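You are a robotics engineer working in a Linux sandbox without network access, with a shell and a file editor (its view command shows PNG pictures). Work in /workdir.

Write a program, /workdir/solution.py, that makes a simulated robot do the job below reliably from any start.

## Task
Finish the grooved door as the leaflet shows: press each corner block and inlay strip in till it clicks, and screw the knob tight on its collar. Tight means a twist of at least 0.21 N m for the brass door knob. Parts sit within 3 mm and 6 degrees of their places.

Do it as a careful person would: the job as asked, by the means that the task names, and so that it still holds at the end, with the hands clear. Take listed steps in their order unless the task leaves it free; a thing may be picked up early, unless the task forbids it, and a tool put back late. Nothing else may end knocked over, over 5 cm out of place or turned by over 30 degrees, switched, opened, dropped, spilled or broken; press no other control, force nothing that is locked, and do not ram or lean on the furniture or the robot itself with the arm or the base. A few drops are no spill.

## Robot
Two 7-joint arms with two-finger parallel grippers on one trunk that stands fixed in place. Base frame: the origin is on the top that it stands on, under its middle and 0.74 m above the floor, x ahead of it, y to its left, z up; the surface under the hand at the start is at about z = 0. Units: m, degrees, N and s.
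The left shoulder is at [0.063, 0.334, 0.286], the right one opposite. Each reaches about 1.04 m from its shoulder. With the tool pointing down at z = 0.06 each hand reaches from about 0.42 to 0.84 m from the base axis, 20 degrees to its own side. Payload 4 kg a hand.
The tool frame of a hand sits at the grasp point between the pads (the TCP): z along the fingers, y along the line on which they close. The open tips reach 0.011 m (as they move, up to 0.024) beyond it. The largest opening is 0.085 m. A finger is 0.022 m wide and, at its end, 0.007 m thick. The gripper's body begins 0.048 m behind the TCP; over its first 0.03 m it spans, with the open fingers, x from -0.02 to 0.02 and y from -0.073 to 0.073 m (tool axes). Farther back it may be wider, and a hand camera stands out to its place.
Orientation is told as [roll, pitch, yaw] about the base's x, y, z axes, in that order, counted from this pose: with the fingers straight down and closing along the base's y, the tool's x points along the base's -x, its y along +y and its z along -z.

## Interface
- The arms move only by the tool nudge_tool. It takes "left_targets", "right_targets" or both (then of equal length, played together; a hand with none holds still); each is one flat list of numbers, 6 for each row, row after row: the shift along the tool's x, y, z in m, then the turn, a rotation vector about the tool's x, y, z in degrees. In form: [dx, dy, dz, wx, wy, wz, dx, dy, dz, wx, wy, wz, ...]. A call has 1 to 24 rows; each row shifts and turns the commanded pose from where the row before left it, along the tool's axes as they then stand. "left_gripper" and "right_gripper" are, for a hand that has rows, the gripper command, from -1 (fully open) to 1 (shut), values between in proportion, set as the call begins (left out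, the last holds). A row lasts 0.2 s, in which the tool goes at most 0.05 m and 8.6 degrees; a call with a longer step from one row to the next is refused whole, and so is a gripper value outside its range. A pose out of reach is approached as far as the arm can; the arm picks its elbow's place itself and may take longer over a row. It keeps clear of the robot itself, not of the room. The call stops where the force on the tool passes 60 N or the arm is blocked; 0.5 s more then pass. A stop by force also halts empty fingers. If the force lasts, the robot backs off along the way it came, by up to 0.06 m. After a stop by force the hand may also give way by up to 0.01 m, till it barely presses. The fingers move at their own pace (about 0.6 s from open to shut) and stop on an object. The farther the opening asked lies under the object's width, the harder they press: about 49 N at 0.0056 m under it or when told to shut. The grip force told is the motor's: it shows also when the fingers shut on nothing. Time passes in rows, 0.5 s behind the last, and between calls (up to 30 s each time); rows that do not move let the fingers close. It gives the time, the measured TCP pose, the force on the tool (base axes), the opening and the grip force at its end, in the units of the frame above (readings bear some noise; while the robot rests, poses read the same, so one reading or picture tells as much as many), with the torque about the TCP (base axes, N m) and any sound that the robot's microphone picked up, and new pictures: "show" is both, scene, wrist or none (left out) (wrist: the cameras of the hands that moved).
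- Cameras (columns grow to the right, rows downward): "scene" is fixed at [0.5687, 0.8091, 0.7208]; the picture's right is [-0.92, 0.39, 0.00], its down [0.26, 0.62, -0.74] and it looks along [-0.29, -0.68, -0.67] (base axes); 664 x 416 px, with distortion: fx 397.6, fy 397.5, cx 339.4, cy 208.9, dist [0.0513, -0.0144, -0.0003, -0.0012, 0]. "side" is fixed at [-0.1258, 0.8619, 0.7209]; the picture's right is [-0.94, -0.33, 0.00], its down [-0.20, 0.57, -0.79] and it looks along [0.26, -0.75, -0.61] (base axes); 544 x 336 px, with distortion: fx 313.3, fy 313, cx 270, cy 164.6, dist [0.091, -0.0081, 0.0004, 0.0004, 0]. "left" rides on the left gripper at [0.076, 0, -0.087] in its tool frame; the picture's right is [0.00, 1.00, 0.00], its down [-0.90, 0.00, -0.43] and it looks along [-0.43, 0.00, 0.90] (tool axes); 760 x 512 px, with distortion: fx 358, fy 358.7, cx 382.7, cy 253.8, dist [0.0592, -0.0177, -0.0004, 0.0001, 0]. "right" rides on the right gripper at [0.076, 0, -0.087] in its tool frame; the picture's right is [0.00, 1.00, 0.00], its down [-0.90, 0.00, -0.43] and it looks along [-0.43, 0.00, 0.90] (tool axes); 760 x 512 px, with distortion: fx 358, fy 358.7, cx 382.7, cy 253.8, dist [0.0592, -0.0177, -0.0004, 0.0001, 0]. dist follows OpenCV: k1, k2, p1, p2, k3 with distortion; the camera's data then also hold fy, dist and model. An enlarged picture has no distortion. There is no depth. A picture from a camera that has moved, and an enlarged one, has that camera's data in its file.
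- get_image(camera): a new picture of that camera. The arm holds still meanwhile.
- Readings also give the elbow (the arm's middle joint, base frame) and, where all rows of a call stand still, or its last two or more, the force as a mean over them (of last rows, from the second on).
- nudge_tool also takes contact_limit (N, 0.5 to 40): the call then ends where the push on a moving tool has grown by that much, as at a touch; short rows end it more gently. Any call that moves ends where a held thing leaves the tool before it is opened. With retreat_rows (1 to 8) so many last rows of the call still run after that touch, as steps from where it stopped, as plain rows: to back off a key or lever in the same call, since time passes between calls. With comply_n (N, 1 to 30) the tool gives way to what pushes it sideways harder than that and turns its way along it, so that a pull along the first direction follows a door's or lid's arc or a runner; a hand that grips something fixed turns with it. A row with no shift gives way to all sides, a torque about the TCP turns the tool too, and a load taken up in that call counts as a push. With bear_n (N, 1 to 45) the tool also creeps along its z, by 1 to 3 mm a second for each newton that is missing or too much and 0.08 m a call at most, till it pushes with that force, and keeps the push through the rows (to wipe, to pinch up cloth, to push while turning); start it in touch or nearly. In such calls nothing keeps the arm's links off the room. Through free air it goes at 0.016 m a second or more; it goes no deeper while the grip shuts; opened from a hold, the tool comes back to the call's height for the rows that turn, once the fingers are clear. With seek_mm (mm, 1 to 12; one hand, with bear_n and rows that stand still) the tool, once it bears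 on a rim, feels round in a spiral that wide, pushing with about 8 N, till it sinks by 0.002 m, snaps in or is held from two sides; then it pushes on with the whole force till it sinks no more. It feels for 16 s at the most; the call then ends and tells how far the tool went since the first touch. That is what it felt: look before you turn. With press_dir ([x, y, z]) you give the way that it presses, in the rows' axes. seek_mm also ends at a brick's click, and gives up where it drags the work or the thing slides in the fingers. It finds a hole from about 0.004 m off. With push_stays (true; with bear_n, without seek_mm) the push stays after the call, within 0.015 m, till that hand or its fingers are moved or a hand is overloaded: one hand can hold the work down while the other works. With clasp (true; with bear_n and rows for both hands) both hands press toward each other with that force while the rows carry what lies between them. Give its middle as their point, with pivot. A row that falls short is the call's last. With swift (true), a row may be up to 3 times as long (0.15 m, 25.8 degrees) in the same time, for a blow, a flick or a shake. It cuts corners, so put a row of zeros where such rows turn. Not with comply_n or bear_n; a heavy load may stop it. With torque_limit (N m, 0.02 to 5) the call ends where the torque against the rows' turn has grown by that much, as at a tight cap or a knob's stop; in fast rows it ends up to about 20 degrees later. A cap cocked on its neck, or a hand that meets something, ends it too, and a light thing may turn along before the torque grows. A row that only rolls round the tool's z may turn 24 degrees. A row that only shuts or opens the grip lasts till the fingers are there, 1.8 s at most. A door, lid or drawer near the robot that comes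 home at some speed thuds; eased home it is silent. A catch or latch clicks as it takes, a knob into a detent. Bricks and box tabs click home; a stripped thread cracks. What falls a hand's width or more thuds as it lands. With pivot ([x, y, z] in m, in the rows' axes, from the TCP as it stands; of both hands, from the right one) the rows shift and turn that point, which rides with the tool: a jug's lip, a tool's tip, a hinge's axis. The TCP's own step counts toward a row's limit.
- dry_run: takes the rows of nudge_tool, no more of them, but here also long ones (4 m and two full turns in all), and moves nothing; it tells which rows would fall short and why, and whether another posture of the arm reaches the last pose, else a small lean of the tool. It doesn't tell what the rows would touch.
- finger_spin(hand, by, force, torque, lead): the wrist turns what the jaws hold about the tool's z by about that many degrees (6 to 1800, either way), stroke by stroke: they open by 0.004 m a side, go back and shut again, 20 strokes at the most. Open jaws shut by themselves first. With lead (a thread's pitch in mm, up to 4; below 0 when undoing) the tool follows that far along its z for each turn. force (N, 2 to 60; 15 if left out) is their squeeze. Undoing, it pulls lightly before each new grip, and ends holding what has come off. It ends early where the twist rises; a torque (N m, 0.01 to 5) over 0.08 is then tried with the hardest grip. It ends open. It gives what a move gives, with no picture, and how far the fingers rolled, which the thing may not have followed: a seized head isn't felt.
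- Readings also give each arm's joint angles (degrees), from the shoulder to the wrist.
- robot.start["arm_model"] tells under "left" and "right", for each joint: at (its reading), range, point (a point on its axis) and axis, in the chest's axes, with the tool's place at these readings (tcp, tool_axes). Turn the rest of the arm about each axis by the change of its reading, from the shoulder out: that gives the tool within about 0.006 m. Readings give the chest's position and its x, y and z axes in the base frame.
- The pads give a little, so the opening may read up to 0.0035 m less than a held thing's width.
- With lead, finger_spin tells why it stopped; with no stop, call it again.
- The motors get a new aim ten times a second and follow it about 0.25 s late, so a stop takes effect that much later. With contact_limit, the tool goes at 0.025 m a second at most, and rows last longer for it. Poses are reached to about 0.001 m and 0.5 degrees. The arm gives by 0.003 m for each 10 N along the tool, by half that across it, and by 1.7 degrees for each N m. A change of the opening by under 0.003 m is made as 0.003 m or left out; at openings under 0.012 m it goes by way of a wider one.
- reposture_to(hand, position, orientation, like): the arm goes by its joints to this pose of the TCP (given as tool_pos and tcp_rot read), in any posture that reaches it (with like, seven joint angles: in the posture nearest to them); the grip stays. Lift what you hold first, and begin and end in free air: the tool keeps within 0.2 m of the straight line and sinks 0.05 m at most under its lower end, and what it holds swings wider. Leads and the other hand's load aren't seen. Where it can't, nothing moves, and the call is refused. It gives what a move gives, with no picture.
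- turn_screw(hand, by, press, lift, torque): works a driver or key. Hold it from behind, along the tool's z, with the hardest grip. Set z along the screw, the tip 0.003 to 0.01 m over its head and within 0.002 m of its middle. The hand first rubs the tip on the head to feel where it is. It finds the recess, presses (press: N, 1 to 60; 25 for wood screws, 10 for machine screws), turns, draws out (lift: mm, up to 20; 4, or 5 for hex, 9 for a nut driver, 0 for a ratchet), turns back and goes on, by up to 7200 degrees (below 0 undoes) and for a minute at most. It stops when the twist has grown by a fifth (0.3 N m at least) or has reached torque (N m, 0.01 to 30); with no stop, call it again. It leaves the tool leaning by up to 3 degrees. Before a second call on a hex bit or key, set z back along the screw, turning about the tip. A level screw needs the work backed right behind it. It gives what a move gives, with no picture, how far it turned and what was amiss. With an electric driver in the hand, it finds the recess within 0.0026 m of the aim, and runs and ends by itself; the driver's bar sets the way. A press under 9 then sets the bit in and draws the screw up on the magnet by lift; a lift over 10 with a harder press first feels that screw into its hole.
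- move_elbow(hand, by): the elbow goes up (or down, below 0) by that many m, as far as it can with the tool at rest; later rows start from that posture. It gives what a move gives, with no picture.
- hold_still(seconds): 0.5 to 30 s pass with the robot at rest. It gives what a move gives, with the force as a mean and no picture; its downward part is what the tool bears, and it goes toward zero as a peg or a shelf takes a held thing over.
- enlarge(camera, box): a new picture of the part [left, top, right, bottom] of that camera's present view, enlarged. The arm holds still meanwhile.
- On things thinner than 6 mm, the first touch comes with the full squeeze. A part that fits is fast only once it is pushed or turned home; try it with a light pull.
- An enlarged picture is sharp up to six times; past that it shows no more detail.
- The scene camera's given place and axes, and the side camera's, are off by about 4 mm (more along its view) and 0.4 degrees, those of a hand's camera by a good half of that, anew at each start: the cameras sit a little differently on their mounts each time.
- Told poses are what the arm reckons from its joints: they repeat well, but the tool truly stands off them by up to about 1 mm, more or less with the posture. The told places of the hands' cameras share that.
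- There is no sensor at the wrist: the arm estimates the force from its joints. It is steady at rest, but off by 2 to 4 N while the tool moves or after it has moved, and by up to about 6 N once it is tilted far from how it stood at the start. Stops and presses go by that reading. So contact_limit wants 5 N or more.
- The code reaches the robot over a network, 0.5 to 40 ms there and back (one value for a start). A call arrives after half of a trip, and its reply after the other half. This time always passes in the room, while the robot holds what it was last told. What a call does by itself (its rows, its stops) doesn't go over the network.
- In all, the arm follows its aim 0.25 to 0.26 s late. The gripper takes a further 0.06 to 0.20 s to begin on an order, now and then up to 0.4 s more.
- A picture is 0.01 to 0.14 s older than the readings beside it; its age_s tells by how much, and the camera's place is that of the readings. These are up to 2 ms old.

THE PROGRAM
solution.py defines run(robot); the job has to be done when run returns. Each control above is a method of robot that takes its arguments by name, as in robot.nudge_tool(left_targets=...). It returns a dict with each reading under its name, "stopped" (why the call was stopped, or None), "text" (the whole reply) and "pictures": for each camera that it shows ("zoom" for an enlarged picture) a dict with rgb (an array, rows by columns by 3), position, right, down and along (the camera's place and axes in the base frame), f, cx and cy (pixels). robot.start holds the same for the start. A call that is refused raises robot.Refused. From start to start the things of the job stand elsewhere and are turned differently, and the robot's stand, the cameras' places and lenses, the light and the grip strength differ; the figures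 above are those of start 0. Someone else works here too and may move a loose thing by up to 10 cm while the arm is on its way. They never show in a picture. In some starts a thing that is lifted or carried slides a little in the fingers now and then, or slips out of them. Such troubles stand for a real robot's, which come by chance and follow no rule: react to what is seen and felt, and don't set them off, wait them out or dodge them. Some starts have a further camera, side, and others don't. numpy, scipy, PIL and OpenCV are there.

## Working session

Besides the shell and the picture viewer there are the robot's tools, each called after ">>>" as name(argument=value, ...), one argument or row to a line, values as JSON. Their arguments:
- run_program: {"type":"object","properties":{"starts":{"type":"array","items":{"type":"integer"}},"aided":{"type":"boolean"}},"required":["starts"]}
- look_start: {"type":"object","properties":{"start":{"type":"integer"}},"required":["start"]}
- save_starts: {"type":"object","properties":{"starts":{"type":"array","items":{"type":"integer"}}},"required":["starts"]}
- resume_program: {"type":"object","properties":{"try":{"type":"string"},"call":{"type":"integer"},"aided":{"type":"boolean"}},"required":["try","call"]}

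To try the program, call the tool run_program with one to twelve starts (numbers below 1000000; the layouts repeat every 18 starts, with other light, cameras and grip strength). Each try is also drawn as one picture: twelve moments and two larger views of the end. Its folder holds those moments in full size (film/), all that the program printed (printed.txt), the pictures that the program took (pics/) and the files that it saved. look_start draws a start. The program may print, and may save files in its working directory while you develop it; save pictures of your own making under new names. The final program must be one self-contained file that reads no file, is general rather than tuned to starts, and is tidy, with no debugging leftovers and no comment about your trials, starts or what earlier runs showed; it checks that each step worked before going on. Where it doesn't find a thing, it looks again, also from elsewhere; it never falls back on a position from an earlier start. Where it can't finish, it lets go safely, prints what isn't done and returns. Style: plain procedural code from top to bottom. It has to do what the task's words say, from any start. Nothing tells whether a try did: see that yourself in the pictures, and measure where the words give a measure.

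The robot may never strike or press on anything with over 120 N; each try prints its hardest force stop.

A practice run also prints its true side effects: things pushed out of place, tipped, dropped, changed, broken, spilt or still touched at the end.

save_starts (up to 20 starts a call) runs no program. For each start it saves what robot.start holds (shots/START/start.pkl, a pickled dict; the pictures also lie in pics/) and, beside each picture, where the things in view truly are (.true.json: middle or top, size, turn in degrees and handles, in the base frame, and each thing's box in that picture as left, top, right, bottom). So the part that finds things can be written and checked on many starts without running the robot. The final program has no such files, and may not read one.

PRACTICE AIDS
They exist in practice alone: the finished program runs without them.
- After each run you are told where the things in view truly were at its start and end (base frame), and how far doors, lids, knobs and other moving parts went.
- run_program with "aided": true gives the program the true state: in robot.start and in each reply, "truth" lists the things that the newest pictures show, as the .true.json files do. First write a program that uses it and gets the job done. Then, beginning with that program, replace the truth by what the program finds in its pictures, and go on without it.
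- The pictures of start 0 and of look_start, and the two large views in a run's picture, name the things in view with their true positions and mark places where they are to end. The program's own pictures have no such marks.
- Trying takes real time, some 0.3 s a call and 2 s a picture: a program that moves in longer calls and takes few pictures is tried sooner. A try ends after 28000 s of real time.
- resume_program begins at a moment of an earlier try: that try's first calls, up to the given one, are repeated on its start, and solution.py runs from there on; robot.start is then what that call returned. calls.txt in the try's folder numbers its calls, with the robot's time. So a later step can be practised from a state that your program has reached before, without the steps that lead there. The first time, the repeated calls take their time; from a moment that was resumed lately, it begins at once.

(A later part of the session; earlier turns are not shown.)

```bash
cd /workdir; cat dev/src/00_head* dev/src/10_geometry* dev/src/20_things* dev/src/30_arms*
```

```text
"""Finish the grooved door: corner blocks, inlay strips, collar and knob, in the leaflet's order.

Lengths are in metres, angles in degrees and forces in newtons. A pose is a 4x4 matrix in the base frame.
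A part's own frame has its origin in the middle of its underside, z up through its head and x along its length.
"""
from itertools import combinations, product
from types import SimpleNamespace

import cv2
import numpy as np
from numpy.linalg import inv, norm
from scipy.spatial import ConvexHull
from scipy.spatial.distance import cdist
from scipy.spatial.transform import Rotation

HANDS = ("left", "right")
OTHER = {"left": "right", "right": "left"}
X, Y, Z = np.eye(3)

# What the robot knows at the moment; run() fills it.
S = SimpleNamespace()


class Trouble(Exception):
    """A step did not work out; the caller looks again and tries anew."""


# ---------------------------------------------------------------- geometry

def shift(x=0.0, y=0.0, z=0.0):
    pose = np.eye(4)
    pose[:3, 3] = x, y, z
    return pose


def turn(axis, degrees):
    pose = np.eye(4)
    pose[:3, :3] = Rotation.from_rotvec(np.asarray(axis) * degrees, degrees=True).as_matrix()
    return pose


def twist(step):
    """The pose that a shift and a rotation vector lead to."""
    return shift(*step[:3]) @ turn(np.asarray(step[3:]), 1.0)


def step_between(start, end):
    """The shift and rotation vector from one pose to another, in the axes of the first."""
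    change = inv(start) @ end
    return np.r_[change[:3, 3], Rotation.from_matrix(change[:3, :3]).as_rotvec(degrees=True)]


def place(pose, points):
    return np.asarray(points) @ pose[:3, :3].T + pose[:3, 3]


def lean(axis):
    """Angle between a direction and straight up."""
    return np.degrees(np.arccos(np.clip(axis[2], -1, 1)))


def heading(axis):
    return np.degrees(np.arctan2(axis[1], axis[0]))


def stack(*levels):
    """Corners of a solid given as rectangles (z, half length, half width)."""
    return np.array([(sx * hx, sy * hy, z) for z, hx, hy in levels for sx in (-1, 1) for sy in (-1, 1)])


def lathe(*levels, sides=24):
    """Corners of a solid given as circles (z, radius)."""
    angles = np.arange(sides) * 2 * np.pi / sides
    return np.array([(r * np.cos(a), r * np.sin(a), z) for z, r in levels for a in angles])


def box(xs, ys, zs):
    return np.array(list(product(xs, ys, zs)), float)


def solid(corners):
    """The bounding planes of a convex solid, as rows (outward normal, offset)."""
    planes = ConvexHull(corners).equations
    repeated = np.triu(np.abs(planes[:, None] - planes).max(2) < 1e-6, 1).any(0)
    return planes[~repeated]


def moved(pose, solids):
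    return [planes @ inv(pose) for planes in solids]


def distance_to(solids, points):
    """Distance from each point to the nearest solid, never too large, and below zero inside."""
    nearest = np.full(points.shape[:-1], np.inf)
    for planes in solids:
        nearest = np.minimum(nearest, (points @ planes[:, :3].T + planes[:, 3]).max(-1))
    return nearest


def hidden(solids, points, eye, margin=0.0):
    """Which points a solid, grown by the margin, hides from the eye."""
    result = np.zeros(len(points), bool)
    for planes in solids:
        at_point = points @ planes[:, :3].T + planes[:, 3] - margin
        at_eye = planes[:, :3] @ eye + planes[:, 3] - margin
        crossing = at_point / (at_point - at_eye + 1e-12)
        enters = np.where(at_point > 0, np.where(at_eye > 0, 2.0, crossing), 0.0).max(1)
        leaves = np.where((at_point <= 0) & (at_eye > 0), crossing, 1.0).min(1)
        result |= enters < leaves
    return result


def make_shape(*pieces, lines=(), spacing=0.0015, most=12):
    """A thing made of convex pieces and of lines on upward faces, with sample points along its edges."""
    solids = [solid(corners) for corners in pieces]
    edges = [(np.array(a, float), np.array(b, float), Z, Z) for a, b in lines]
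    for corners, planes in zip(pieces, solids):
        touching = np.abs(corners @ planes[:, :3].T + planes[:, 3]) < 1e-7
        for i, j in combinations(range(len(planes)), 2):
            ends = corners[touching[:, i] & touching[:, j]]
            if len(ends) == 2:
                edges.append((ends[0], ends[1], planes[i, :3], planes[j, :3]))
    samples = []
    for a, b, face, next_face in edges:
        count = int(np.clip(norm(b - a) / spacing, 1, most))
        if 0.9 < face @ next_face < 0.9999:
            count = min(count, 3)
        samples += [(a + (b - a) * (k + 0.5) / count, (b - a) / norm(b - a), face, next_face) for k in range(count)]
    points, tangents, faces, next_faces = np.array(samples).transpose(1, 0, 2)
    bend = (faces * next_faces).sum(1)
    corners = np.vstack(pieces) if pieces else points
    return SimpleNamespace(pieces=pieces, solids=solids, points=points, tangents=tangents, faces=faces,
                           next_faces=next_faces, smooth=(bend > 0.9) & (bend < 0.9999), corners=corners,
                           middle=(corners.min(0) + corners.max(0)) / 2)


def rectangle(x, y, z, hx, hy):
    corners = [(x - hx, y - hy, z), (x + hx, y - hy, z), (x + hx, y + hy, z), (x - hx, y + hy, z)]
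    return list(zip(corners, corners[1:] + corners[:1]))


def circle(z, radius):
    corners = lathe((z, radius), sides=12)
    return list(zip(corners, np.roll(corners, 1, 0)))


# ---------------------------------------------------------------- the things of the job

TENON = 0.006
HEAD_TOP = 0.016
DOOR_TOP = 0.018
BOARD_TOP = 0.012
STUD_TOP = 0.036
STRIP_LENGTH = {"long strip": 0.215, "short strip": 0.111, "brass strip": 0.150}


def inlay_shape(hx, hy, tenon_x, tenon_y):
    """A chamfered head on a chamfered tenon or tongue."""
    head = stack((TENON, hx, hy), (0.014, hx, hy), (HEAD_TOP, hx - 0.002, hy - 0.002))
    tenon = stack((0, tenon_x - 0.0015, tenon_y - 0.0015), (0.0015, tenon_x, tenon_y), (TENON, tenon_x, tenon_y))
    return make_shape(head, tenon)


SHAPES = {kind: inlay_shape(length / 2, 0.006, length / 2 - 0.002, 0.0025) for kind, length in STRIP_LENGTH.items()}
SHAPES["block"] = inlay_shape(0.012, 0.012, 0.005, 0.005)
SHAPES["collar"] = make_shape(lathe((0, 0.017), (0.008, 0.017)), lines=circle(0.008, 0.0034))
SHAPES["knob"] = make_shape(lathe((0.016, 0.015), (0.026, 0.015), (0.030, 0.011)), lathe((0, 0.008), (0.016, 0.008)))

# Where the parts belong, in the leaflet's order, in the door's frame (on the table under its middle, stud towards -y).
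SEATS = ([("block", shift(x, y, DOOR_TOP - TENON)) for y in (-0.12, 0.12) for x in (0.068, -0.068)]
         + [("long strip", shift(x, 0, DOOR_TOP - TENON) @ turn(Z, 90)) for x in (0.068, -0.068)]
         + [("short strip", shift(0, y, DOOR_TOP - TENON)) for y in (-0.12, 0.12)]
         + [("brass strip", shift(0, 0, DOOR_TOP - TENON) @ turn(Z, 90)),
            ("collar", shift(0, -0.16, DOOR_TOP)), ("knob", shift(0, -0.16, DOOR_TOP + 0.008))])

DOOR_LINES = sum([rectangle(0, 0, DOOR_TOP, 0.108, 0.19), rectangle(0, 0, DOOR_TOP, 0.0027, 0.0732)]
                 + [rectangle(x, y, DOOR_TOP, 0.0052, 0.0052) for x in (-0.068, 0.068) for y in (-0.12, 0.12)]
                 + [rectangle(x, 0, DOOR_TOP, 0.0027, 0.1057) for x in (-0.068, 0.068)]
                 + [rectangle(0, y, DOOR_TOP, 0.0537, 0.0027) for y in (-0.12, 0.12)], [])
DOOR = make_shape(lines=DOOR_LINES, spacing=0.003, most=30)
DOOR_SLAB = solid(stack((0, 0.108, 0.19), (DOOR_TOP, 0.108, 0.19)))
CLEATS = [solid(stack((0, hx, hy), (0.013, hx, hy))) for hx, hy in ((0.124, 0.058), (0.041, 0.206))]
STUD = solid(lathe((DOOR_TOP, 0.0033), (STUD_TOP, 0.0033), sides=8) + [0, -0.16, 0])
TABLE_X, TABLE_Y = (-0.38, 0.42), (-0.625, 0.625)
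TABLE_TOP = np.array([[0, 0, 1.0, 0]])
WALLS = [np.array([[-1.0, 0, 0, TABLE_X[1] + 0.01]]), np.array([[0, 1.0, 0, -TABLE_Y[0] + 0.01]])]

BOARDS = {"short board": make_shape(stack((0, 0.1275, 0.0525), (BOARD_TOP, 0.1275, 0.0525)), spacing=0.005, most=30),
          "long board": make_shape(stack((0, 0.115, 0.065), (BOARD_TOP, 0.115, 0.065)), spacing=0.005, most=30)}

# The leaflet leans back from its lower edge; its frame lies under the middle of that edge.
LEAFLET_FACE = np.array([(0, -0.21, 0.003), (0, 0.21, 0.003), (0.151, 0.21, 0.265), (0.151, -0.21, 0.265)])
LEAFLET = make_shape(lines=list(zip(LEAFLET_FACE, np.roll(LEAFLET_FACE, 1, 0))), spacing=0.005, most=40)
LEAFLET_SIDES = make_shape(lines=[LEAFLET_FACE[1:3], LEAFLET_FACE[::3]], spacing=0.005, most=40)
LEAFLET_BODY = solid(np.vstack([LEAFLET_FACE, LEAFLET_FACE[2:] + [0.008, 0, 0], box((0, 0.195), (-0.21, 0.21), [0])]))
LEAFLET_ZONE = solid(np.vstack([LEAFLET_FACE * [1, 1.8, 1], box((0, 0.4), (-0.38, 0.38), [0])]) + [0.12, 0, 0])

# The camera mast between the arms, in the base frame.
MAST = [solid(lathe((0, 0.053), (0.085, 0.053), sides=12)),
        solid(box((-0.12, 0.079), (-0.028, 0.028), (0.075, 0.105))),
        solid(np.vstack([lathe((0.1, 0.022), sides=8), lathe((0.74, 0.028), sides=8) + [-0.165, 0, 0]])),
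        solid(box((-0.2, -0.03), (-0.06, 0.06), (0.72, 0.95)))]

PAD_HALF_WIDTH = 0.011
PAD_LENGTH = 0.0375
WIDEST = 0.0852
CAMERA_MOUNT = shift(0.076, 0, -0.087) @ turn(Y, -25.5) @ turn(Z, 90)


def tip_depth(opening):
    """How far the finger tips reach beyond the TCP."""
    return np.sqrt(0.0575 ** 2 - (opening / 2 - 0.0055) ** 2) - 0.033


def finger_pieces(opening):
    """Corners of both fingers' pads, then of their backs and links, and of the palm, in the tool frame."""
    a, tip = opening / 2, tip_depth(opening)
    pad = box((-PAD_HALF_WIDTH, PAD_HALF_WIDTH), (a, a + 0.007), (tip - PAD_LENGTH, tip))
    back = [(0.009, a + 0.007, tip - 0.004), (0.009, a + 0.013, tip - 0.009), (0.009, a + 0.016, tip - 0.04),
            (0.009, a + 0.007, tip - 0.04)]
    link = [(0.0135, a, tip - 0.039), (0.0135, a + 0.028, tip - 0.036), (0.0135, a + 0.035, tip - 0.045),
            (0.02, a, tip - 0.062), (0.02, 0.065 + a / 4, -0.064), (0.02, 0.005, -0.09), (0.02, 0.05 + a / 2, -0.095)]
    finger = [pad] + [np.vstack([piece, np.array(piece) * [-1, 1, 1]]) for piece in (back, link)]
    return [piece * [1, side, 1] for piece in finger for side in (1, -1)] + [box((-0.02, 0.02), (-0.04, 0.04), (-0.1, -0.046))]


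# ---------------------------------------------------------------- the arms: reach and clearance

DOWN = turn(Y, 180)
SWIVELS = np.arange(-75, 76, 15.0)
TRAVEL_FLOOR = TABLE_TOP - [0, 0, 0, 0.04]
NO_SPHERES = np.zeros((0, 4))
ARM_MARGIN = 0.01  # the robot keeps this much room round an arm's links from the other arm

# Spheres round the links, as (joint, next joint, share of the way, radius), and round the hand, as (x, y, z, radius).
LINK_SPHERES = np.array([(0, 1, s, 0.05) for s in (-1.0, -0.6, -0.2, 0.2, 0.6, 1.0)]
                        + [(1, 3, s, 0.052) for s in np.linspace(0.12, 1, 8)]
                        + [(3, 5, s, 0.047) for s in np.linspace(0.17, 1, 6)]
                        + [(5, 6, s, 0.044) for s in (0.25, 0.5, 0.75, 1.0)])
TRUNK_SPHERES = 12
HAND_SPHERES = np.array([(0, 0, -0.118, 0.042), (0.083, 0, -0.097, 0.025), (-0.04, 0, -0.1, 0.028),
                         (0.058, -0.025, -0.151, 0.028), (0.058, 0.025, -0.151, 0.028),
                         (0, -0.047, -0.07, 0.028), (0, 0, -0.072, 0.029), (0, 0.047, -0.07, 0.028)])


def read_arm(start, hand):
    """The arm with all joints at zero, where it stands straight up and its axes are z and y in turn."""
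    model = start["arm_model"][hand]
    points = np.array(model["point"] + [model["tcp"]]) + start["chest position"]
    axes = np.vstack([model["axis"], model["tool_axes"]])
    for joint, angle in enumerate(model["at"]):
        back = turn(axes[joint] / norm(axes[joint]), -angle)
        points[joint + 1:] = place(back, points[joint + 1:] - points[joint]) + points[joint]
        axes[joint + 1:] = place(back, axes[joint + 1:])
    limits = np.array(model["range"], float) + np.outer([5, 5, 5, 2, 5, 4, 8], [1, -1])
    limits[0], limits[[3, 5], 0] = (-145, 145), (14, 12)
    return SimpleNamespace(points=points, signs=np.round(axes[:7].sum(1)), tool=np.round(axes[7:].T), limits=limits)


def spin(axis, radians):
    return Rotation.from_rotvec(np.outer(np.nan_to_num(radians), axis)).as_matrix()


def forward(hand, joints):
    """The joints' places and the tool's pose for each row of joint angles."""
    arm = S.arms[hand]
    angles = np.radians(np.atleast_2d(joints)) * arm.signs
    points, axes = [np.tile(arm.points[0], (len(angles), 1))], np.eye(3)
    for joint in range(7):
        axes = axes @ spin(Y if joint % 2 else Z, angles[:, joint])
        points.append(points[-1] + axes @ (arm.points[joint + 1] - arm.points[joint]))
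    tools = np.tile(np.eye(4), (len(angles), 1, 1))
    tools[:, :3, :3], tools[:, :3, 3] = axes @ arm.tool, points[-1]
    return np.stack(points, 1), tools


def inverse(hand, pose):
    """Joint angles with the elbow up for each swivel of the third joint; NaN where that is out of reach."""
    arm = S.arms[hand]
    points = arm.points
    upper, fore, wrist_to_tool = np.diff(points[[1, 3, 5, 7], 2])
    out, back = np.diff(points[[0, 2, 5], 1])
    wrist = pose[:3, 3] - wrist_to_tool * pose[:3, 2] - [*points[0, :2], points[1, 2]]
    a3 = np.radians(SWIVELS) * arm.signs[2]
    cosine, sine = 2 * upper * fore, 2 * out * fore * np.sin(a3)
    rest = wrist @ wrist - out ** 2 - back ** 2 - upper ** 2 - fore ** 2 - 2 * out * back * np.cos(a3)
    with np.errstate(invalid="ignore"):
        a4 = np.arctan2(sine, cosine) + np.arccos(rest / np.hypot(cosine, sine))
        ahead = fore * np.sin(a4) * np.cos(a3) - back * np.sin(a3)
        aside = out + fore * np.sin(a4) * np.sin(a3) + back * np.cos(a3)
        radial = np.sqrt(wrist[0] ** 2 + wrist[1] ** 2 - aside ** 2)
    a2 = np.arctan2(radial, wrist[2]) - np.arctan2(ahead, upper + fore * np.cos(a4))
    a1 = np.arctan2(wrist[1], wrist[0]) - np.arctan2(aside, radial)
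    left = (spin(Z, a1) @ spin(Y, a2) @ spin(Z, a3) @ spin(Y, a4)).transpose(0, 2, 1) @ pose[:3, :3] @ arm.tool.T
    a5, a7 = np.arctan2(left[:, 1, 2], left[:, 0, 2]), np.arctan2(left[:, 2, 1], -left[:, 2, 0])
    a6 = np.arccos(np.clip(left[:, 2, 2], -1, 1))
    joints = (np.degrees(np.stack([a1, a2, a3, a4, a5, a6, a7], 1)) * arm.signs + 180) % 360 - 180
    joints[~((joints >= arm.limits[:, 0]) & (joints <= arm.limits[:, 1])).all(1)] = np.nan
    return joints


def follow(hand, joints, poses):
    """The postures that the arm takes when its tool is led through close poses: it turns its joints as little as it can."""
    postures = []
    for pose in poses:
        for share in (0.5, 1.0):
            tools = forward(hand, joints + np.eye(8, 7, -1) * 0.01)[1]
            changes = inv(tools[0]) @ tools[1:]
            jacobian = np.c_[changes[:, :3, 3], np.degrees(changes[:, [2, 0, 1], [1, 2, 0]])].T / 0.01
            joints = joints + share * np.linalg.pinv(jacobian) @ step_between(tools[0], pose)
        postures.append(joints)
    return np.array(postures)


def poses_through(start, poses, stride=0.048):
    """Poses a row apart that lead from the start through the given ones in straight lines."""
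    result = []
    for pose in poses:
        step = step_between(start, pose)
        count = max(1, int(np.ceil(max(norm(step[:3]) / stride, norm(step[3:]) / 8.4))))
        result += [start @ twist(step * (k + 1) / count) for k in range(count)]
        start = pose
    return result


def spheres(hand, joints, extra=NO_SPHERES):
    """Centres and radii of the spheres round an arm, its hand, and extra spheres in the tool frame."""
    points, tools = forward(hand, joints)
    first, second = LINK_SPHERES[:, :2].astype(int).T
    links = points[:, first] + (points[:, second] - points[:, first]) * LINK_SPHERES[:, 2:3]
    local = np.vstack([HAND_SPHERES, extra])
    carried = local[:, :3] @ tools[:, :3, :3].transpose(0, 2, 1) + tools[:, None, :3, 3]
    return np.concatenate([links, carried], 1), np.r_[LINK_SPHERES[:, 3], local[:, 3]]


def finger_spheres(opening, load=None):
    """Spheres round the fingers and the part that they hold."""
    a, tip = opening / 2, tip_depth(opening)
    result = [(0, side * (a + out), tip - back, radius) for side in (-1, 1)
              for out, back, radius in ((0.004, 0.008, 0.014), (0.006, 0.027, 0.015), (0.016, 0.048, 0.022))]
    if load:
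        half = STRIP_LENGTH.get(load.kind, 0) / 2
        along = SHAPES[load.kind].middle + np.outer(np.linspace(-half, half, 1 + int(half / 0.011)), X)
        result += [(*point, 0.011 if half else 0.02) for point in place(load.grip, along)]
    return np.array(result)


def finger_points(opening):
    """Points on the fingers' outsides, in the tool frame, for close work."""
    profile = [(0, 0), (0, 0.004), (0, 0.009), (0, 0.015), (0.0035, 0), (0.0068, 0), (0.0075, 0.004), (0.0125, 0.009),
               (0.0135, 0.015), (0.0145, 0.023), (0.016, 0.033), (0.028, 0.036), (0.035, 0.045)]
    return np.array([(x * (PAD_HALF_WIDTH if out < 0.008 or back > 0.035 else 0.009), side * (opening / 2 + out),
                      tip_depth(opening) - back) for x in np.linspace(-1, 1, 7) for out, back in profile for side in (-1, 1)])


def tall_things():
    return MAST + S.leaflet + moved(S.door, WALLS)


def trunks():
    return [solid(lathe((0, 0.048), (0.3, 0.048), sides=12) + S.arms[hand].points[0] * [1, 1, 0]) for hand in HANDS]


def board_solids():
    return [planes for board in S.boards for planes in moved(board.pose, BOARDS[board.kind].solids)]


def seated_parts():
    return [SimpleNamespace(kind=kind, pose=S.door @ seat) for kind, seat in SEATS[:S.done]]


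def solids_of(parts):
    return [planes for part in parts for planes in moved(part.pose, SHAPES[part.kind].solids)]


def things_near(point, but=None, reach=0.2):
    """The solids near a place that fingers have to keep off."""
    solids = [TABLE_TOP] + moved(S.door, [DOOR_SLAB, STUD] + CLEATS) + board_solids() + tall_things() + trunks()
    solids += solids_of(part for part in S.loose + seated_parts() if part is not but)
    return [planes for planes in solids if distance_to([planes], point[None])[0] < reach]


def hand_fits(tool, solids):
    """Whether the hand's body and camera keep off the solids."""
    return (distance_to(solids, place(tool, HAND_SPHERES[:, :3])) - HAND_SPHERES[:, 3]).min() > 0.005


def arm_solids(hand):
    """Rough solids round an arm and its hand, for telling what they hide from a camera."""
    points = forward(hand, joints_of(hand))[0][0]
    ends = [points[0] * [1, 1, 0], points[1], points[3], points[5], points[7] + (points[6] - points[7]) * 0.6]
    ball = lathe((-0.055, 0.03), (-0.02, 0.06), (0.02, 0.06), (0.055, 0.03), sides=6)
    fingers = moved(tool_pose(hand), [solid(piece) for piece in finger_pieces(opening_of(hand))])
    return [solid(np.vstack([a + ball, b + ball])) for a, b in zip(ends, ends[1:])] + fingers


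def clearance(hand, joints, extra=NO_SPHERES, floor=TABLE_TOP, beside=None):
    """For each row of joint angles, the least gap between the arm and tall things, the floor, itself and the other arm.

    The other arm is taken as it stands, or in the posture given as beside.
    """
    centres, radii = spheres(hand, joints, extra)
    other = OTHER[hand]
    if beside:
        theirs, their_radii = spheres(other, beside.joints, finger_spheres(0.016))
    else:
        theirs, their_radii = spheres(other, joints_of(other), finger_spheres(opening_of(other), S.load[other]))
    gaps = distance_to(tall_things() + [floor], centres[:, 6:]) - radii[6:]
    apart = np.add.outer(*(ARM_MARGIN * (np.arange(len(each)) < len(LINK_SPHERES)) for each in (radii, their_radii)))
    between = cdist(centres[:, 6:].reshape(-1, 3), theirs[0]).reshape(*gaps.shape, -1) - their_radii - apart[6:]
    outer = len(LINK_SPHERES) - 4
    within = (norm(centres[:, outer:, None] - centres[:, None, :TRUNK_SPHERES], axis=-1)
              - radii[outer:, None] - radii[:TRUNK_SPHERES])
    return np.minimum(np.minimum(gaps, between.min(2) - radii[6:]).min(1), within.min((1, 2)))


def best_posture(hand, poses, extra=NO_SPHERES, floor=TABLE_TOP, beside=None):
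    """The easiest posture that carries the tool through all the poses, with its cost; None if there is none.

    The other arm is taken to be parked, or in the posture given as beside.
    """
    joints = np.array([inverse(hand, pose) for pose in poses])
    usable = (np.abs(np.diff(joints, axis=0, prepend=joints[:1])) < 90).all((0, 2))
    if not usable.any():
        return None
    joints = joints[:, usable]
    gap = clearance(hand, joints.reshape(-1, 7), extra, floor, beside or S.parking[OTHER[hand]]).reshape(len(poses), -1).min(0)
    limits = S.arms[hand].limits
    room = np.minimum(joints - limits[:, 0], limits[:, 1] - joints).min(0)
    cost = (np.maximum(0, 1 - room / [20, 20, 20, 8, 20, 15, 20]).sum(1) + (joints[0, :, 2] / 60) ** 2
            + 3 * np.maximum(0, 1 - gap / 0.03) + np.abs(joints[0] - joints_of(hand)).max(1) / 250)
    for shunned in S.shunned:
        cost += 3 * (shunned.hand == hand) * (np.abs(joints[0] - shunned.joints)[:, :4].max(1) < 20)
    cost[gap < 0.008] = np.inf
    best = cost.argmin()
    if np.isfinite(cost[best]):
        return SimpleNamespace(hand=hand, joints=joints[0, best], cost=cost[best], poses=poses, gap=gap[best])


def cheapest(choices):
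    return min(filter(None, choices), key=lambda choice: choice.cost, default=None)


def joint_line(start, end, degrees=2.5):
    return np.linspace(start, end, 2 + int(np.abs(end - start).max() / degrees))


def off_table(points):
    """How far points lie outside the part of the table from which a fallen thing can be picked up."""
    x, y, _ = place(inv(S.door), points).T
    behind_leaflet = 0.015 - distance_to(S.leaflet, points * [1, 1, 0] + [-0.12, 0, 0.001])
    return np.max([TABLE_X[0] - x, x - TABLE_X[1], TABLE_Y[0] - y, y - TABLE_Y[1], behind_leaflet - 0.04], axis=0)


def passage_check(hand, goal):
    """A test whether postures on the way to the goal leave enough room; less will do close to a narrow start or goal."""
    extra = finger_spheres(opening_of(hand), S.load[hand])
    ends = np.array([joints_of(hand), goal])
    end_gaps = clearance(hand, ends, extra, TRAVEL_FLOOR) - 0.003
    end_places = forward(hand, ends)[0][:, -1]

    def leaves_room(postures):
        places = forward(hand, postures)[0][:, -1]
        from_ends = norm(places[:, None] - end_places, axis=-1)
        if S.load[hand] and (off_table(places) > np.maximum(off_table(end_places).max() + 0.01, -0.04)).any():
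            return False
        needed = np.minimum(0.025, (end_gaps + 0.15 * from_ends).min(1))
        return (clearance(hand, postures, extra, TRAVEL_FLOOR) >= needed).all()

    return leaves_room


def plan_route(hand, goal):
    """Postures to go through, by straight lines in the joints, that keep the arm and its load clear of everything."""
    start, leaves_room = joints_of(hand), passage_check(hand, goal)

    def is_clear(a, b):
        return leaves_room(joint_line(a, b))

    def branch_to(via, tree):
        nearest = sorted(tree[1:], key=lambda path: np.abs(path[-1] - via).sum())[:2]
        return next((path + [via] for path in tree[:1] + nearest if is_clear(path[-1], via)), None)

    if is_clear(start, goal):
        return [goal]
    trees, routes = ([[start]], [[goal]]), []
    for attempt in range(1500):
        spread = S.random.uniform(4, min(50, 10 + attempt / 8)) * np.array([1, 1, 0.2, 1, 0.5, 0.7, 1])
        tree = min(trees, key=len)
        around = tree[S.random.integers(len(tree))][-1] if attempt % 2 else start + (goal - start) * S.random.random()
        via = np.clip(S.random.normal(around, spread), *S.arms[hand].limits.T)
        if not leaves_room(via):
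            continue
        outward, inward = (branch_to(via, tree) for tree in trees)
        if outward and inward:
            routes.append(outward + inward[-2::-1])
        elif outward or inward:
            trees[inward is not None].append(outward or inward)
        if len(routes) >= 8:
            break
    if not routes:
        raise Trouble("no clear way for the %s arm" % hand)
    return min(routes, key=lambda route: np.abs(np.diff(route, axis=0)).sum())[1:]
```

```bash
cd /workdir; cat dev/src/40_motion* dev/src/60_grasping*
```

```text
# ---------------------------------------------------------------- moving

def tool_pose(hand):
    pose = shift(*S.reading[hand + "_tool_pos"])
    pose[:3, :3] = Rotation.from_euler("xyz", S.reading[hand + "_tcp_rot"], degrees=True).as_matrix()
    return pose @ DOWN


def joints_of(hand):
    return np.array(S.reading[hand + "_joint angles"], float)


def opening_of(hand):
    return float(np.clip(S.reading[hand + "_grip_width"], 0, WIDEST))


def force_on(hand):
    return np.array(S.reading[hand + "_force"], float)


def down_for(hand):
    """Straight down, in the tool's axes."""
    return (-tool_pose(hand)[2, :3]).tolist()


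def command(control, **arguments):
    """Runs one of the robot's controls, keeps its readings and counts the snaps heard."""
    try:
        S.reading = getattr(S.robot, control)(**arguments)
    except S.robot.Refused as refusal:
        raise Trouble("%s was refused: %s" % (control, refusal))
    S.snaps += sum(line.count("snap") for line in S.reading["text"].splitlines() if line.startswith("heard"))
    return S.reading


def nudge(hand, rows, **options):
    """Plays rows of steps; tells whether a stop or the arm's reach ended them."""
    for first in range(0, len(rows), 24):
        flat = [float(value) for row in rows[first:first + 24] for value in row]
        reply = command("nudge_tool", **{hand + "_targets": flat}, **options)
        if reply["stopped"] or "out of reach" in reply["text"]:
            return True
    return False


def rows_through(hand, poses, stride=0.048):
    """Rows that take the tool from where it is through the poses, in straight lines."""
    poses = [tool_pose(hand)] + poses_through(tool_pose(hand), poses, stride)
    return [step_between(a, b) for a, b in zip(poses, poses[1:])]


def is_at(hand, pose, distance, angle):
    error = step_between(tool_pose(hand), pose)
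    return norm(error[:3]) <= distance and norm(error[3:]) <= angle


def move_through(hand, poses, stride=0.048, **options):
    """Straight moves that must not be stopped."""
    if nudge(hand, rows_through(hand, poses, stride), **options):
        raise Trouble("the %s hand was stopped on its way" % hand)


def move(hand, pose, stride=0.03, **options):
    move_through(hand, [pose], stride, **options)


def move_exactly(hand, pose, distance=0.0007, angle=0.4):
    for _ in range(4):
        if is_at(hand, pose, distance, angle):
            return
        move(hand, pose)
    if not is_at(hand, pose, 0.004, 2):
        raise Trouble("the %s hand did not get to its place" % hand)


def rise(hand, height):
    """Lifts the tool straight up, also when it was pressing."""
    goal = shift(0, 0, height) @ tool_pose(hand)
    move(hand, goal, 0.015)
    if goal[2, 3] - tool_pose(hand)[2, 3] > 0.004:
        move(hand, goal)


def has_lost_load(hand):
    return bool(S.load[hand]) and opening_of(hand) < S.load[hand].width - 0.006


def check_load(hand):
    if has_lost_load(hand):
        raise Trouble("the %s slipped out of the fingers" % S.load[hand].kind)


def back_off():
    """After a mishap: notes what the hands still hold, and draws them away from whatever they are at."""
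    command("hold_still", seconds=1)
    for hand in HANDS:
        if has_lost_load(hand):
            S.load[hand], S.lost_at = None, tool_pose(hand)[:3, 3]
        elif S.load[hand]:
            S.load[hand].mishaps += 1
    for hand in sorted(HANDS, key=lambda hand: bool(S.load[hand])):
        if tool_pose(hand)[2, 3] < 0.075:
            nudge(hand, rows_through(hand, [shift(0, 0, 0.045) @ tool_pose(hand)], 0.015))
        elif not S.load[hand] and norm(tool_pose(hand)[:3, 3] - tool_pose(OTHER[hand])[:3, 3]) < 0.2:
            nudge(hand, [np.array([0, 0, -0.015, 0, 0, 0])] * 3)


def set_opening(hand, opening):
    """Opens or shuts the fingers, and waits until they rest."""
    for _ in range(3):
        before = opening_of(hand)
        if abs(before - opening) < 0.0012:
            return
        nudge(hand, [np.zeros(6)], **{hand + "_gripper": float(np.clip(1 - 2 * opening / WIDEST, -1, 1))})
        if abs(opening_of(hand) - before) < 0.0003:
            return


def poses_along(hand, route):
    """Tool poses, a row apart, along straight lines in the joints."""
    poses = []
    for start, end in zip(route, route[1:]):
        fine = forward(hand, np.linspace(start, end, 13))[1]
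        steps = np.array([step_between(a, b) for a, b in zip(fine, fine[1:])])
        count = int(np.ceil(12 * max(norm(steps[:, :3], axis=1).max() / 0.044, norm(steps[:, 3:], axis=1).max() / 7.8)))
        poses += list(forward(hand, np.linspace(start, end, max(count, 1) + 1))[1][1:])
    return poses


def take_posture(hand, joints):
    """Moves an arm by its joints, or by rows along the same way if the robot declines that."""
    pose = forward(hand, joints)[1][0]
    angles = Rotation.from_matrix((pose @ DOWN)[:3, :3]).as_euler("xyz", degrees=True)
    try:
        command("reposture_to", hand=hand, position=pose[:3, 3].tolist(), orientation=angles.tolist(), like=joints.tolist())
    except Trouble:
        move_through(hand, poses_along(hand, [joints_of(hand), joints]))
    if S.reading["stopped"]:
        raise Trouble("the %s hand was stopped on its way" % hand)


def travel(posture):
    """Takes an arm through free air to a posture: by rows where they lead it well, else by its joints."""
    hand = posture.hand
    route = [joints_of(hand)] + plan_route(hand, posture.joints)
    poses = poses_along(hand, route)
    postures = follow(hand, route[0], poses + poses_through(poses[-1], posture.poses))
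    way, work = postures[:len(poses)], postures[len(poses):]
    low, high = S.arms[hand].limits.T
    if ((postures > np.minimum(low, route[0] - 1)) & (postures < np.maximum(high, route[0] + 1))).all() \
            and np.abs(way[-1] - posture.joints).max() < 60 and passage_check(hand, posture.joints)(way) \
            and clearance(hand, work).min() > min(posture.gap, 0.02) - 0.003:
        move_through(hand, poses)
    else:
        for start, end in zip(route, route[1:]):
            for joints in joint_line(start, end, 60)[1:]:
                take_posture(hand, joints)
    move_exactly(hand, posture.poses[0], 0.004, 2)


def find_parking(hand):
    """A posture well out to the arm's own side."""
    outwards = 1 if hand == "left" else -1
    for bearing, height in product((60, 45, 30, 15, 0, -15), (0.2, 0.34)):
        pose = shift(*S.arms[hand].points[0, :2], height) @ turn(Z, outwards * bearing) @ shift(0.3) @ turn(Z, 180) @ DOWN
        joints = inverse(hand, pose)[len(SWIVELS) // 2]
        centres, radii = spheres(hand, joints, finger_spheres(WIDEST))
        if np.isfinite(joints).all() and (distance_to(tall_things(), centres[0]) - radii).min() > 0.03:
            return SimpleNamespace(hand=hand, joints=joints, poses=[pose], gap=0.03)
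    return SimpleNamespace(hand=hand, joints=joints_of(hand), poses=[tool_pose(hand)], gap=0.0)


def is_parked(hand):
    return is_at(hand, S.parking[hand].poses[0], 0.02, 10)


def park(hand):
    if not is_parked(hand):
        travel(S.parking[hand])


def go_alone(posture):
    """Takes an arm to a posture, with the other one out of its way; a posture that it misses is shunned from then on."""
    park(OTHER[posture.hand])
    S.shunned.append(posture)
    travel(posture)
    S.shunned.pop()


# ---------------------------------------------------------------- choosing a grip

# How low fingers may reach on a part, in its own frame, so that they stay above the door when it is seated.
LOWEST_TIP = {"block": TENON + 0.0015, "collar": 0.0012, "knob": 0.012, **{kind: TENON + 0.0015 for kind in STRIP_LENGTH}}
SYMMETRY = {"block": 90, "collar": 30, "knob": 30, **{kind: 180 for kind in STRIP_LENGTH}}
HOVER, SEAT_HOVER = 0.045, 0.075
MOST_SLANT = 56


def ways_to_hold(kind):
    """For each way: the pads' axes at the middle of the faces held, in the part's frame, and points on those faces."""
    if kind in STRIP_LENGTH:
        reach = STRIP_LENGTH[kind] / 2 - 0.012
        holds = [(shift(x, 0, z) @ turn(X, roll), width, 0.007, 0.004, least)
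                 for x in np.linspace(-reach, reach, 1 + 2 * int(reach / 0.01))
                 for roll, z, width, least in ((0, 0.010, 0.012, 0.3), (90, 0.008, 0.016, 0.7))]
        tilts = [side + tilt for side in (0, 180) for tilt in range(-45, 46, 15)]
    else:
        z, width, half_length, half_height, apart = {"block": (0.010, 0.024, 0.012, 0.004, 90), "knob": (0.021, 0.030, 0.001, 0.005, 22.5),
                                                     "collar": (0.004, 0.034, 0.001, 0.004, 22.5)}[kind]
        holds = [(turn(Z, yaw) @ shift(0, 0, z), width, half_length, half_height, 0.15 if kind == "block" else 0.4)
                 for yaw in np.arange(0, 180, apart)]
        tilts = np.arange(-180, 180, 15)
    ways = []
    for (frame, width, half_length, half_height, least), tilt in product(holds, tilts):
        face = box(np.linspace(-half_length, half_length, 9), [0], np.linspace(-half_height, half_height, 9))
        ways.append(SimpleNamespace(frame=frame @ DOWN @ turn(Y, tilt), width=width, face=place(turn(Y, -tilt), face), least=least))
    return ways


def rests_for(kind, tool):
    """The ways in which a part can be laid down by a tool with that pose in the part's frame, the most upright first."""
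    if kind in STRIP_LENGTH:
        rests = [turn(X, roll) for roll in (90, -90, 180, 0)]
    else:
        rests = [np.eye(4)] + [turn(X, 90) @ turn(Z, yaw - heading(tool[:3, 1])) for yaw in (0, 180)] + [turn(X, 180)]
    rests = [shift(0, 0, -place(rest, SHAPES[kind].corners)[:, 2].min()) @ rest for rest in rests]
    return [rest for rest in rests if lean(-(rest @ tool)[:3, 2]) < MOST_SLANT]


def firmest_grip(kind, way, pose, solids, for_seat):
    """Shifts the pads on a part at a pose to where they hold most of it and keep off the solids; None if they cannot.

    The finger tips leave room for seating the part, or else for laying it down more upright.
    """
    shifts = box(np.arange(-0.009, 0.0091, 0.003), [0], np.arange(-0.01, 0.0071, 0.0005))
    on_pad = way.face - shifts[:, None]
    held = (np.clip((PAD_HALF_WIDTH - np.abs(on_pad[..., 0])) / 0.003, 0, 1) * np.clip(0.5 - on_pad[..., 2] / 0.001, 0, 1)).mean(1)
    cost = 2 * (1 - held) + 20 * np.abs(shifts[:, 0]) + 10 * np.abs(shifts[:, 2])
    shifts[:, 2] -= tip_depth(way.width)
    tips = place(way.frame, shifts[:, None] + [(x, 0, tip_depth(way.width)) for x in (-PAD_HALF_WIDTH, PAD_HALF_WIDTH)])
    usable = (held >= way.least) & (place(pose, tips)[..., 2].min(1) > 0.0012)
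    if for_seat:
        usable &= tips[..., 2].min(1) > LOWEST_TIP[kind] - 1e-6
    elif kind not in STRIP_LENGTH:
        usable &= place(rests_for(kind, way.frame)[0], tips)[..., 2].min(1) > 0.003
    shifts, cost = shifts[usable], cost[usable]

    def gaps(opening, back=0.0):
        return distance_to(solids, place(pose @ way.frame, shifts[:, None] + finger_points(opening) - back * Z)).min(1, initial=1)

    cost = np.where(gaps(way.width) > 0.001, cost, np.inf)
    best = None
    for spare, penalty in ((0.007, 0), (0.0045, 0.3), (0.003, 0.7), (0.002, 1.2)):
        opening = way.width + 2 * spare
        if np.isfinite(cost).any() and (not best or cost.min() + penalty < best.cost):
            free = np.where(np.minimum(gaps(opening), gaps(opening, 0.01)) > 0.001, cost + penalty, np.inf)
            if free.min() < (best.cost if best else np.inf):
                best = SimpleNamespace(tool=way.frame @ shift(*shifts[free.argmin()]), opening=opening, cost=free.min())
    if best:
        fingers = place(pose @ best.tool, finger_points(best.opening))
        best.cost += sum(0.5 for leeway in (0.003, 0.006) if distance_to(solids, fingers + lathe((0, leeway), sides=4)[:, None]).min() < 0)
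    return best


def shows_an_end(hand, load):
    """Whether the hand's camera sees an end of the strip that it holds."""
    lens, ends = lens_at(hand, np.eye(4)), spine_of(SimpleNamespace(kind=load.kind, pose=load.grip))[[0, -1]]
    return (in_picture(lens, project(lens, ends)[0], 20) & (ends[:, 0] > 0.025)).any()


def plan_seating(hand, load, seat):
    """The posture in which a hand best puts its load on the seat; None if it cannot, held as it is."""
    if lean(-load.grip[2, :3]) > 50 or (load.kind in STRIP_LENGTH and not shows_an_end(hand, load)):
        return None
    solids, choices = things_near((S.door @ seat)[:3, 3]), []
    for yaw in range(0, 360, SYMMETRY[load.kind]):
        goal = S.door @ seat @ turn(Z, yaw) @ inv(load.grip)
        if distance_to(solids, place(goal, finger_points(load.width + 0.006))).min() > -0.0015 and hand_fits(goal, solids):
            posture = best_posture(hand, [shift(0, 0, SEAT_HOVER) @ goal, goal])
            if posture:
                lens = lens_at(hand, posture.poses[0])
                door_seen = in_picture(lens, project(lens, place(S.door, DOOR.points))[0], 80).mean()
                posture.seat, posture.cost = seat @ turn(Z, yaw), posture.cost + max(0, 1 - door_seen / 0.25)
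                choices.append(posture)
    return cheapest(choices)


def plan_grasp(part, seat):
    """The best hand and grip for a part: one that can take it to its seat, or else one from which to grip it anew."""
    options = []
    for way in ways_to_hold(part.kind):
        slant, off_top, off_middle = lean(-(part.pose @ way.frame)[:3, 2]), lean(-way.frame[:3, 2]), abs(way.frame[0, 3])
        if slant < MOST_SLANT:
            if off_top < 50:
                options.append((slant / 40 + off_top / 40 + off_middle / 0.05, way, True))
            if part.kind in STRIP_LENGTH:
                options.append((5 + slant / 40 + max(0, 0.043 - off_middle) / 0.015 + off_middle / 0.2, way, False))
            else:
                options.append((6 + slant / 60 + off_top / 200 + lean(rests_for(part.kind, way.frame)[0][:3, 2]) / 22, way, False))
    solids, best = things_near(middle_of(part), part), None
    for base_cost, way, direct in sorted(options, key=lambda option: option[0]):
        if best and base_cost + 1.5 > best.cost:
            break
        grip = firmest_grip(part.kind, way, part.pose, solids, direct)
        for hand, flip in product(HANDS, (0, 180)) if grip else ():
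            tool = part.pose @ grip.tool @ turn(Z, flip)
            posture = hand_fits(tool, solids) and best_posture(hand, [tool @ shift(0, 0, -HOVER), tool, shift(0, 0, HOVER) @ tool])
            if posture:
                posture.load = SimpleNamespace(kind=part.kind, grip=inv(tool) @ part.pose, width=way.width)
                posture.opening = grip.opening
                posture.cost += base_cost + grip.cost + reach_cost(hand, tool[:3, 3]) - 0.5 + (part.failures - 1) * S.random.random()
                if direct and (not best or posture.cost < best.cost):
                    seating = plan_seating(hand, posture.load, seat)
                    posture.cost += 0.5 * seating.cost if seating else np.inf
                if posture.cost < (best.cost if best else np.inf):
                    best = posture
    return best


# ---------------------------------------------------------------- picking up, handing over and setting down

def feel_towards(hand, pose, stride=0.004, limit=8):
    """Moves slowly to a pose and stops at a touch; tells how far from it the tool ended."""
    nudge(hand, rows_through(hand, [pose], stride), contact_limit=limit)
    check_load(hand)
    return norm(tool_pose(hand)[:3, 3] - pose[:3, 3])


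def close_on(hand, load):
    """Shuts the fingers; if they do not find the width that they should, they open again."""
    before = opening_of(hand)
    set_opening(hand, 0)
    if not load.width - 0.0045 < opening_of(hand) < load.width + 0.002:
        set_opening(hand, before)
        raise Trouble("the fingers did not close properly on the %s" % load.kind)
    S.load[hand], load.mishaps = load, 0


def let_go(hand, spare=0.004):
    load, S.load[hand] = S.load[hand], None
    set_opening(hand, load.width + 2 * spare)


def pick_up(part, plan):
    """Grips a part that was just examined, and lifts it."""
    hand, load, shape = plan.hand, plan.load, SHAPES[part.kind]
    set_opening(hand, plan.opening)
    go_alone(plan)
    view, blockers = look(hand, corners_of(part)), moved(S.door, [DOOR_SLAB]) + board_solids()
    spread = [0.003, 0.003, 0.004, 4, 4, 3] if part.propped else [0.002, 0.002, 0.0005, 1, 1, 2]
    both = fit(shape, part.pose, [part.view, view], spread, [0.002, 0.001, 0.0005][not part.propped:], None, blockers)
    result = fit(shape, both.pose, [view], [0.002, 0.002, 1e-4, 0.2, 0.2, 2], [0.001, 0.0005, 0.00025], None, blockers)
    if result.share < 0.45:
        raise Trouble("the %s is no longer where it was" % part.kind)
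    part.pose = result.pose
    tool = part.pose @ inv(load.grip)
    move(hand, tool @ shift(0, 0, -0.026))
    move_exactly(hand, tool @ shift(0, 0, -0.022))
    if feel_towards(hand, tool) > 0.0025:
        raise Trouble("the fingers met something on the way to the %s" % part.kind)
    load.grip = inv(tool_pose(hand)) @ part.pose
    close_on(hand, load)
    S.loose = [other for other in S.loose if other is not part]
    move(hand, shift(0, 0, 0.012) @ tool_pose(hand), 0.004)
    move(hand, shift(0, 0, HOVER) @ tool_pose(hand))
    check_load(hand)


def see_load(hand, holder, view):
    """Measures in a view how a held part lies now; a part that slid has stayed flat between the pads."""
    load = S.load[holder]
    shape, tool = SHAPES[load.kind], tool_pose(holder)
    spread = [0.004, 0.001, 0.003, 1.5, 5, 1.5] if hand == holder else [0.005, 0.003, 0.004, 1.5, 5, 1.5]
    blurs = [0.002, 0.001, 0.0005, 0.00025, 0.00015]

    def slid(pose, *slides):
        about = tool @ shift(0, 0, 0.02)
        return [about @ shift(x, 0, z) @ turn(Y, angle) @ inv(about) @ pose for x, z, angle in product(*slides)]

    result = fit(shape, tool @ load.grip, [view], spread, blurs, tool)
    if result.share < 0.6:
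        result = best_fit(shape, slid(tool @ load.grip, (-0.008, 0, 0.008), (0, 0.004), (-12, 0, 12)), [view], spread, blurs, tool)
    if load.kind in STRIP_LENGTH:
        result = best_fit(shape, slid(result.pose, (-0.002, 0, 0.002), [0], (-2, 0, 2)), [view],
                          [0.002, 0.001, 0.002, 1.5, 2, 1.5], blurs[2:], tool)
    if result.share < 0.4:
        raise Trouble("the %s was not made out in the hand" % load.kind)
    return result.pose


def measure_grip(hand):
    load = S.load[hand]
    view = look(hand, place(tool_pose(hand) @ load.grip, SHAPES[load.kind].corners))
    load.grip = inv(view.tool) @ see_load(hand, hand, view)
    return view


def plan_handover(giver, seat):
    """Postures in which the other hand can take a strip by the sides of its head, if possible ready for its seat."""
    taker, given, grips = OTHER[giver], S.load[giver], []
    for way, flip in product(ways_to_hold(given.kind), (0, 180)):
        off_top = lean(-way.frame[:3, 2])
        if off_top < 35 and abs(way.frame[0, 3] - inv(given.grip)[0, 3]) > 0.038:
            grip = firmest_grip(given.kind, way, shift(0, 0, 1), [], True)
            load = SimpleNamespace(kind=given.kind, grip=inv(grip.tool @ turn(Z, flip)), width=way.width)
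            hand_spheres = np.vstack([HAND_SPHERES, finger_spheres(0.024)])
            gap = (cdist(*(place(inv(each.grip), hand_spheres[:, :3]) for each in (given, load)))
                   - hand_spheres[:, 3] - hand_spheres[:, 3:]).min()
            if gap > 0.008 and shows_an_end(taker, load):
                load.cost = off_top / 20 + abs(way.frame[0, 3]) / 0.03 + 2 * max(0, 1 - gap / 0.025)
                grips.append(load)
    grips = sorted(grips, key=lambda load: load.cost)[:24]
    for load in grips:
        load.cost += 0 if plan_seating(taker, load, seat) else 10
    choices = []
    for load in sorted(grips, key=lambda load: load.cost)[:4]:
        into_strip = given.grip[2, :3] + load.grip[2, :3]
        level = turn(X, -90 - heading(into_strip[1:])) if norm(into_strip[1:]) > 0.3 else turn(X, 90)
        for _ in range(60):
            spot = S.random.uniform((0.18, -0.2, 0.1), (0.42, 0.2, 0.26))
            pose = shift(*spot) @ turn(Z, S.random.uniform(0, 360)) @ turn(X, S.random.normal(0, 12)) @ level
            giving, taking = pose @ inv(given.grip), pose @ inv(load.grip)
            first = best_posture(giver, [giving, giving @ shift(0, 0, -0.08)], finger_spheres(given.width, given), TRAVEL_FLOOR)
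            second = first and best_posture(taker, [taking @ shift(0, 0, -0.1), taking], finger_spheres(0.024), TRAVEL_FLOOR, first)
            if second and off_table(spot[None])[0] < -0.04:
                narrow = max(0, 1 - clearance(taker, second.joints, beside=first)[0] / 0.06)
                choices.append(SimpleNamespace(giving=first, taking=second, load=load,
                                               cost=load.cost + first.cost + second.cost + 5 * spot[2] + 2 * narrow))
        if len(choices) >= 6:
            break
    return cheapest(choices)


def hand_over(plan):
    """Passes a strip to the other hand."""
    giver, taker, load = plan.giving.hand, plan.taking.hand, plan.load
    set_opening(taker, load.width + 0.016)
    go_alone(plan.giving)
    travel(plan.taking)
    for back in (0.05, 0.022):
        move_exactly(taker, tool_pose(giver) @ S.load[giver].grip @ inv(load.grip) @ shift(0, 0, -back), 0.0015, 0.7)
        S.load[giver].grip = inv(tool_pose(giver)) @ see_load(taker, giver, look(taker))
    strip = tool_pose(giver) @ S.load[giver].grip
    if feel_towards(taker, strip @ inv(load.grip)) > 0.0025:
        raise Trouble("the fingers met something on the way to the %s" % load.kind)
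    load.grip = inv(tool_pose(taker)) @ strip
    close_on(taker, load)
    let_go(giver, 0.008)
    move(giver, tool_pose(giver) @ shift(0, 0, -0.08), 0.015)
    check_load(taker)


def plan_laying(hand, rest):
    """The posture in which a hand best lays its load on a free spot in a rest, with a view to the next grip; or None."""
    load, shape, cells, choices = S.load[hand], SHAPES[S.load[hand].kind], table_cells(), []
    solids = [planes for planes in things_near(S.door[:3, 3], reach=1.0) if planes is not TABLE_TOP]
    room = np.minimum(distance_to(solids, cells), -off_table(cells) - 0.02)
    cells = cells[np.argsort(norm(cells - tool_pose(hand)[:3, 3], axis=1) - 10 * np.minimum(room, 0.05))]
    for attempt in range(600):
        axes = turn(Z, S.random.uniform(0, 360)) @ rest
        cell = cells[S.random.integers(min(len(cells), 30 + attempt))]
        pose = shift(*(cell - place(axes, shape.middle))[:2]) @ axes
        part, tool = SimpleNamespace(kind=load.kind, pose=pose, failures=1), pose @ inv(load.grip)
        fingers = place(tool, finger_points(load.width + 0.012))
        if distance_to(solids, np.vstack([fingers, spine_of(part)])).min() < 0.012 or fingers[:, 2].min() < -0.001:
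            continue
        posture = hand_fits(tool, solids) and best_posture(hand, [shift(0, 0, HOVER) @ tool, tool, tool @ shift(0, 0, -HOVER)])
        if posture:
            next_grasp = plan_grasp(part, SEATS[S.done][1])
            posture.cost += reach_cost(hand, cell) + (2 * next_grasp.cost if next_grasp else 100)
            choices.append(posture)
        if len(choices) == 20:
            break
    return cheapest(choices)


def set_down(hand):
    """Lays the held part on a free spot, as nearly upright as the grip allows."""
    load = S.load[hand]
    plan = next(filter(None, (plan_laying(hand, rest) for rest in rests_for(load.kind, inv(load.grip)))), None)
    if not plan:
        raise Trouble("no free spot for the %s" % load.kind)
    go_alone(plan)
    move(hand, shift(0, 0, 0.012) @ plan.poses[1])
    feel_towards(hand, plan.poses[1], 0.002, 6)
    part = SimpleNamespace(kind=load.kind, pose=tool_pose(hand) @ load.grip, merit=1.0, failures=0)
    part.seen, part.yaw = middle_of(part), heading(part.pose[:3, 0] if abs(part.pose[2, 0]) < 0.7 else part.pose[:3, 1])
    S.loose.append(part)
    let_go(hand, 0.006)
    move(hand, plan.poses[2])


def tips_at(point, yaw, tilt):
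    """The tool pose in which the lowest edge of the shut fingers is at a point."""
    axes = turn(Z, yaw) @ turn(Y, tilt) @ DOWN
    points = place(axes, finger_points(0))
    return shift(*(point - points[points[:, 2] < points[:, 2].min() + 1e-4].mean(0))) @ axes


def plan_drag(part, change, obstacles):
    """The posture in which shut fingers best press on a part and slide it by a level change; None if they cannot."""
    section = place(part.pose, SHAPES[part.kind].corners * [part.kind not in STRIP_LENGTH, 1, 1])
    top, up = section[section[:, 2] > section[:, 2].max() - 0.001].mean(0), shift(0, 0, HOVER)
    for along in np.unique(np.array([0, 0.2, 0.4]) * STRIP_LENGTH.get(part.kind, 0)):
        choices = []
        for side, yaw, tilt in product({along, -along}, part.yaw + np.arange(0, 360, 45), (0, 20, -20, 40, -40)):
            start = tips_at(top + side * part.pose[:3, 0], yaw, tilt)
            end = shift(*change) @ start
            track = place(start, finger_points(0)) + np.linspace(0, 1, 10)[:, None, None] * change
            if distance_to(obstacles, track).min() > 0.002 and hand_fits(start, obstacles) and hand_fits(end, obstacles):
                choices += [best_posture(hand, [up @ start, start, end, up @ end]) for hand in HANDS]
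        if cheapest(choices):
            return cheapest(choices)


def drag(part, seat):
    """Slides a part that cannot be gripped where it lies to where it can, or at least to a more open place."""
    obstacles = [planes for planes in things_near(middle_of(part), part, 0.3) if planes is not TABLE_TOP]
    spine, pose, changes, best = spine_of(part), part.pose, [], None
    room = min(distance_to(obstacles, spine).min(), SHAPES[part.kind].corners[:, 1].max() + 0.004) - 0.001
    for distance, way in product((0.02, 0.04, 0.07, 0.1), place(turn(Z, part.yaw), lathe((0, 1), sides=12))):
        track = spine + np.linspace(0, distance, 20)[:, None, None] * way
        if distance_to(obstacles, track).min() > room and off_table(track[-1]).max() < max(-0.02, off_table(spine).max()):
            openness = np.minimum(distance_to(obstacles, track[-1] + 0.01 * Z), 0.08).mean()
            changes.append((openness - 0.3 * distance + 0.003 * part.failures * S.random.random(), distance * way))
    for _, change in sorted(changes, key=lambda each: -each[0])[:16]:
        plan = plan_drag(part, change, obstacles)
        part.pose = shift(*change) @ pose
        helps = plan and plan_grasp(part, seat)
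        part.pose, best = pose, plan if helps else best or plan
        if helps:
            break
    if not best:
        raise Trouble("the %s can be neither gripped nor slid" % part.kind)
    hand, (_, start, end, _) = best.hand, best.poses
    go_alone(best)
    set_opening(hand, 0)
    if feel_towards(hand, shift(0, 0, -0.004) @ start, 0.004, 5) < 0.007:
        nudge(hand, [np.zeros(6)] * 3, bear_n=6, press_dir=down_for(hand))
        nudge(hand, rows_through(hand, [end @ inv(start) @ tool_pose(hand)], 0.002), bear_n=6, press_dir=down_for(hand))
        part.pose = shift(*(tool_pose(hand) - start)[:2, 3]) @ pose
        part.seen = middle_of(part)
    rise(hand, HOVER)
```

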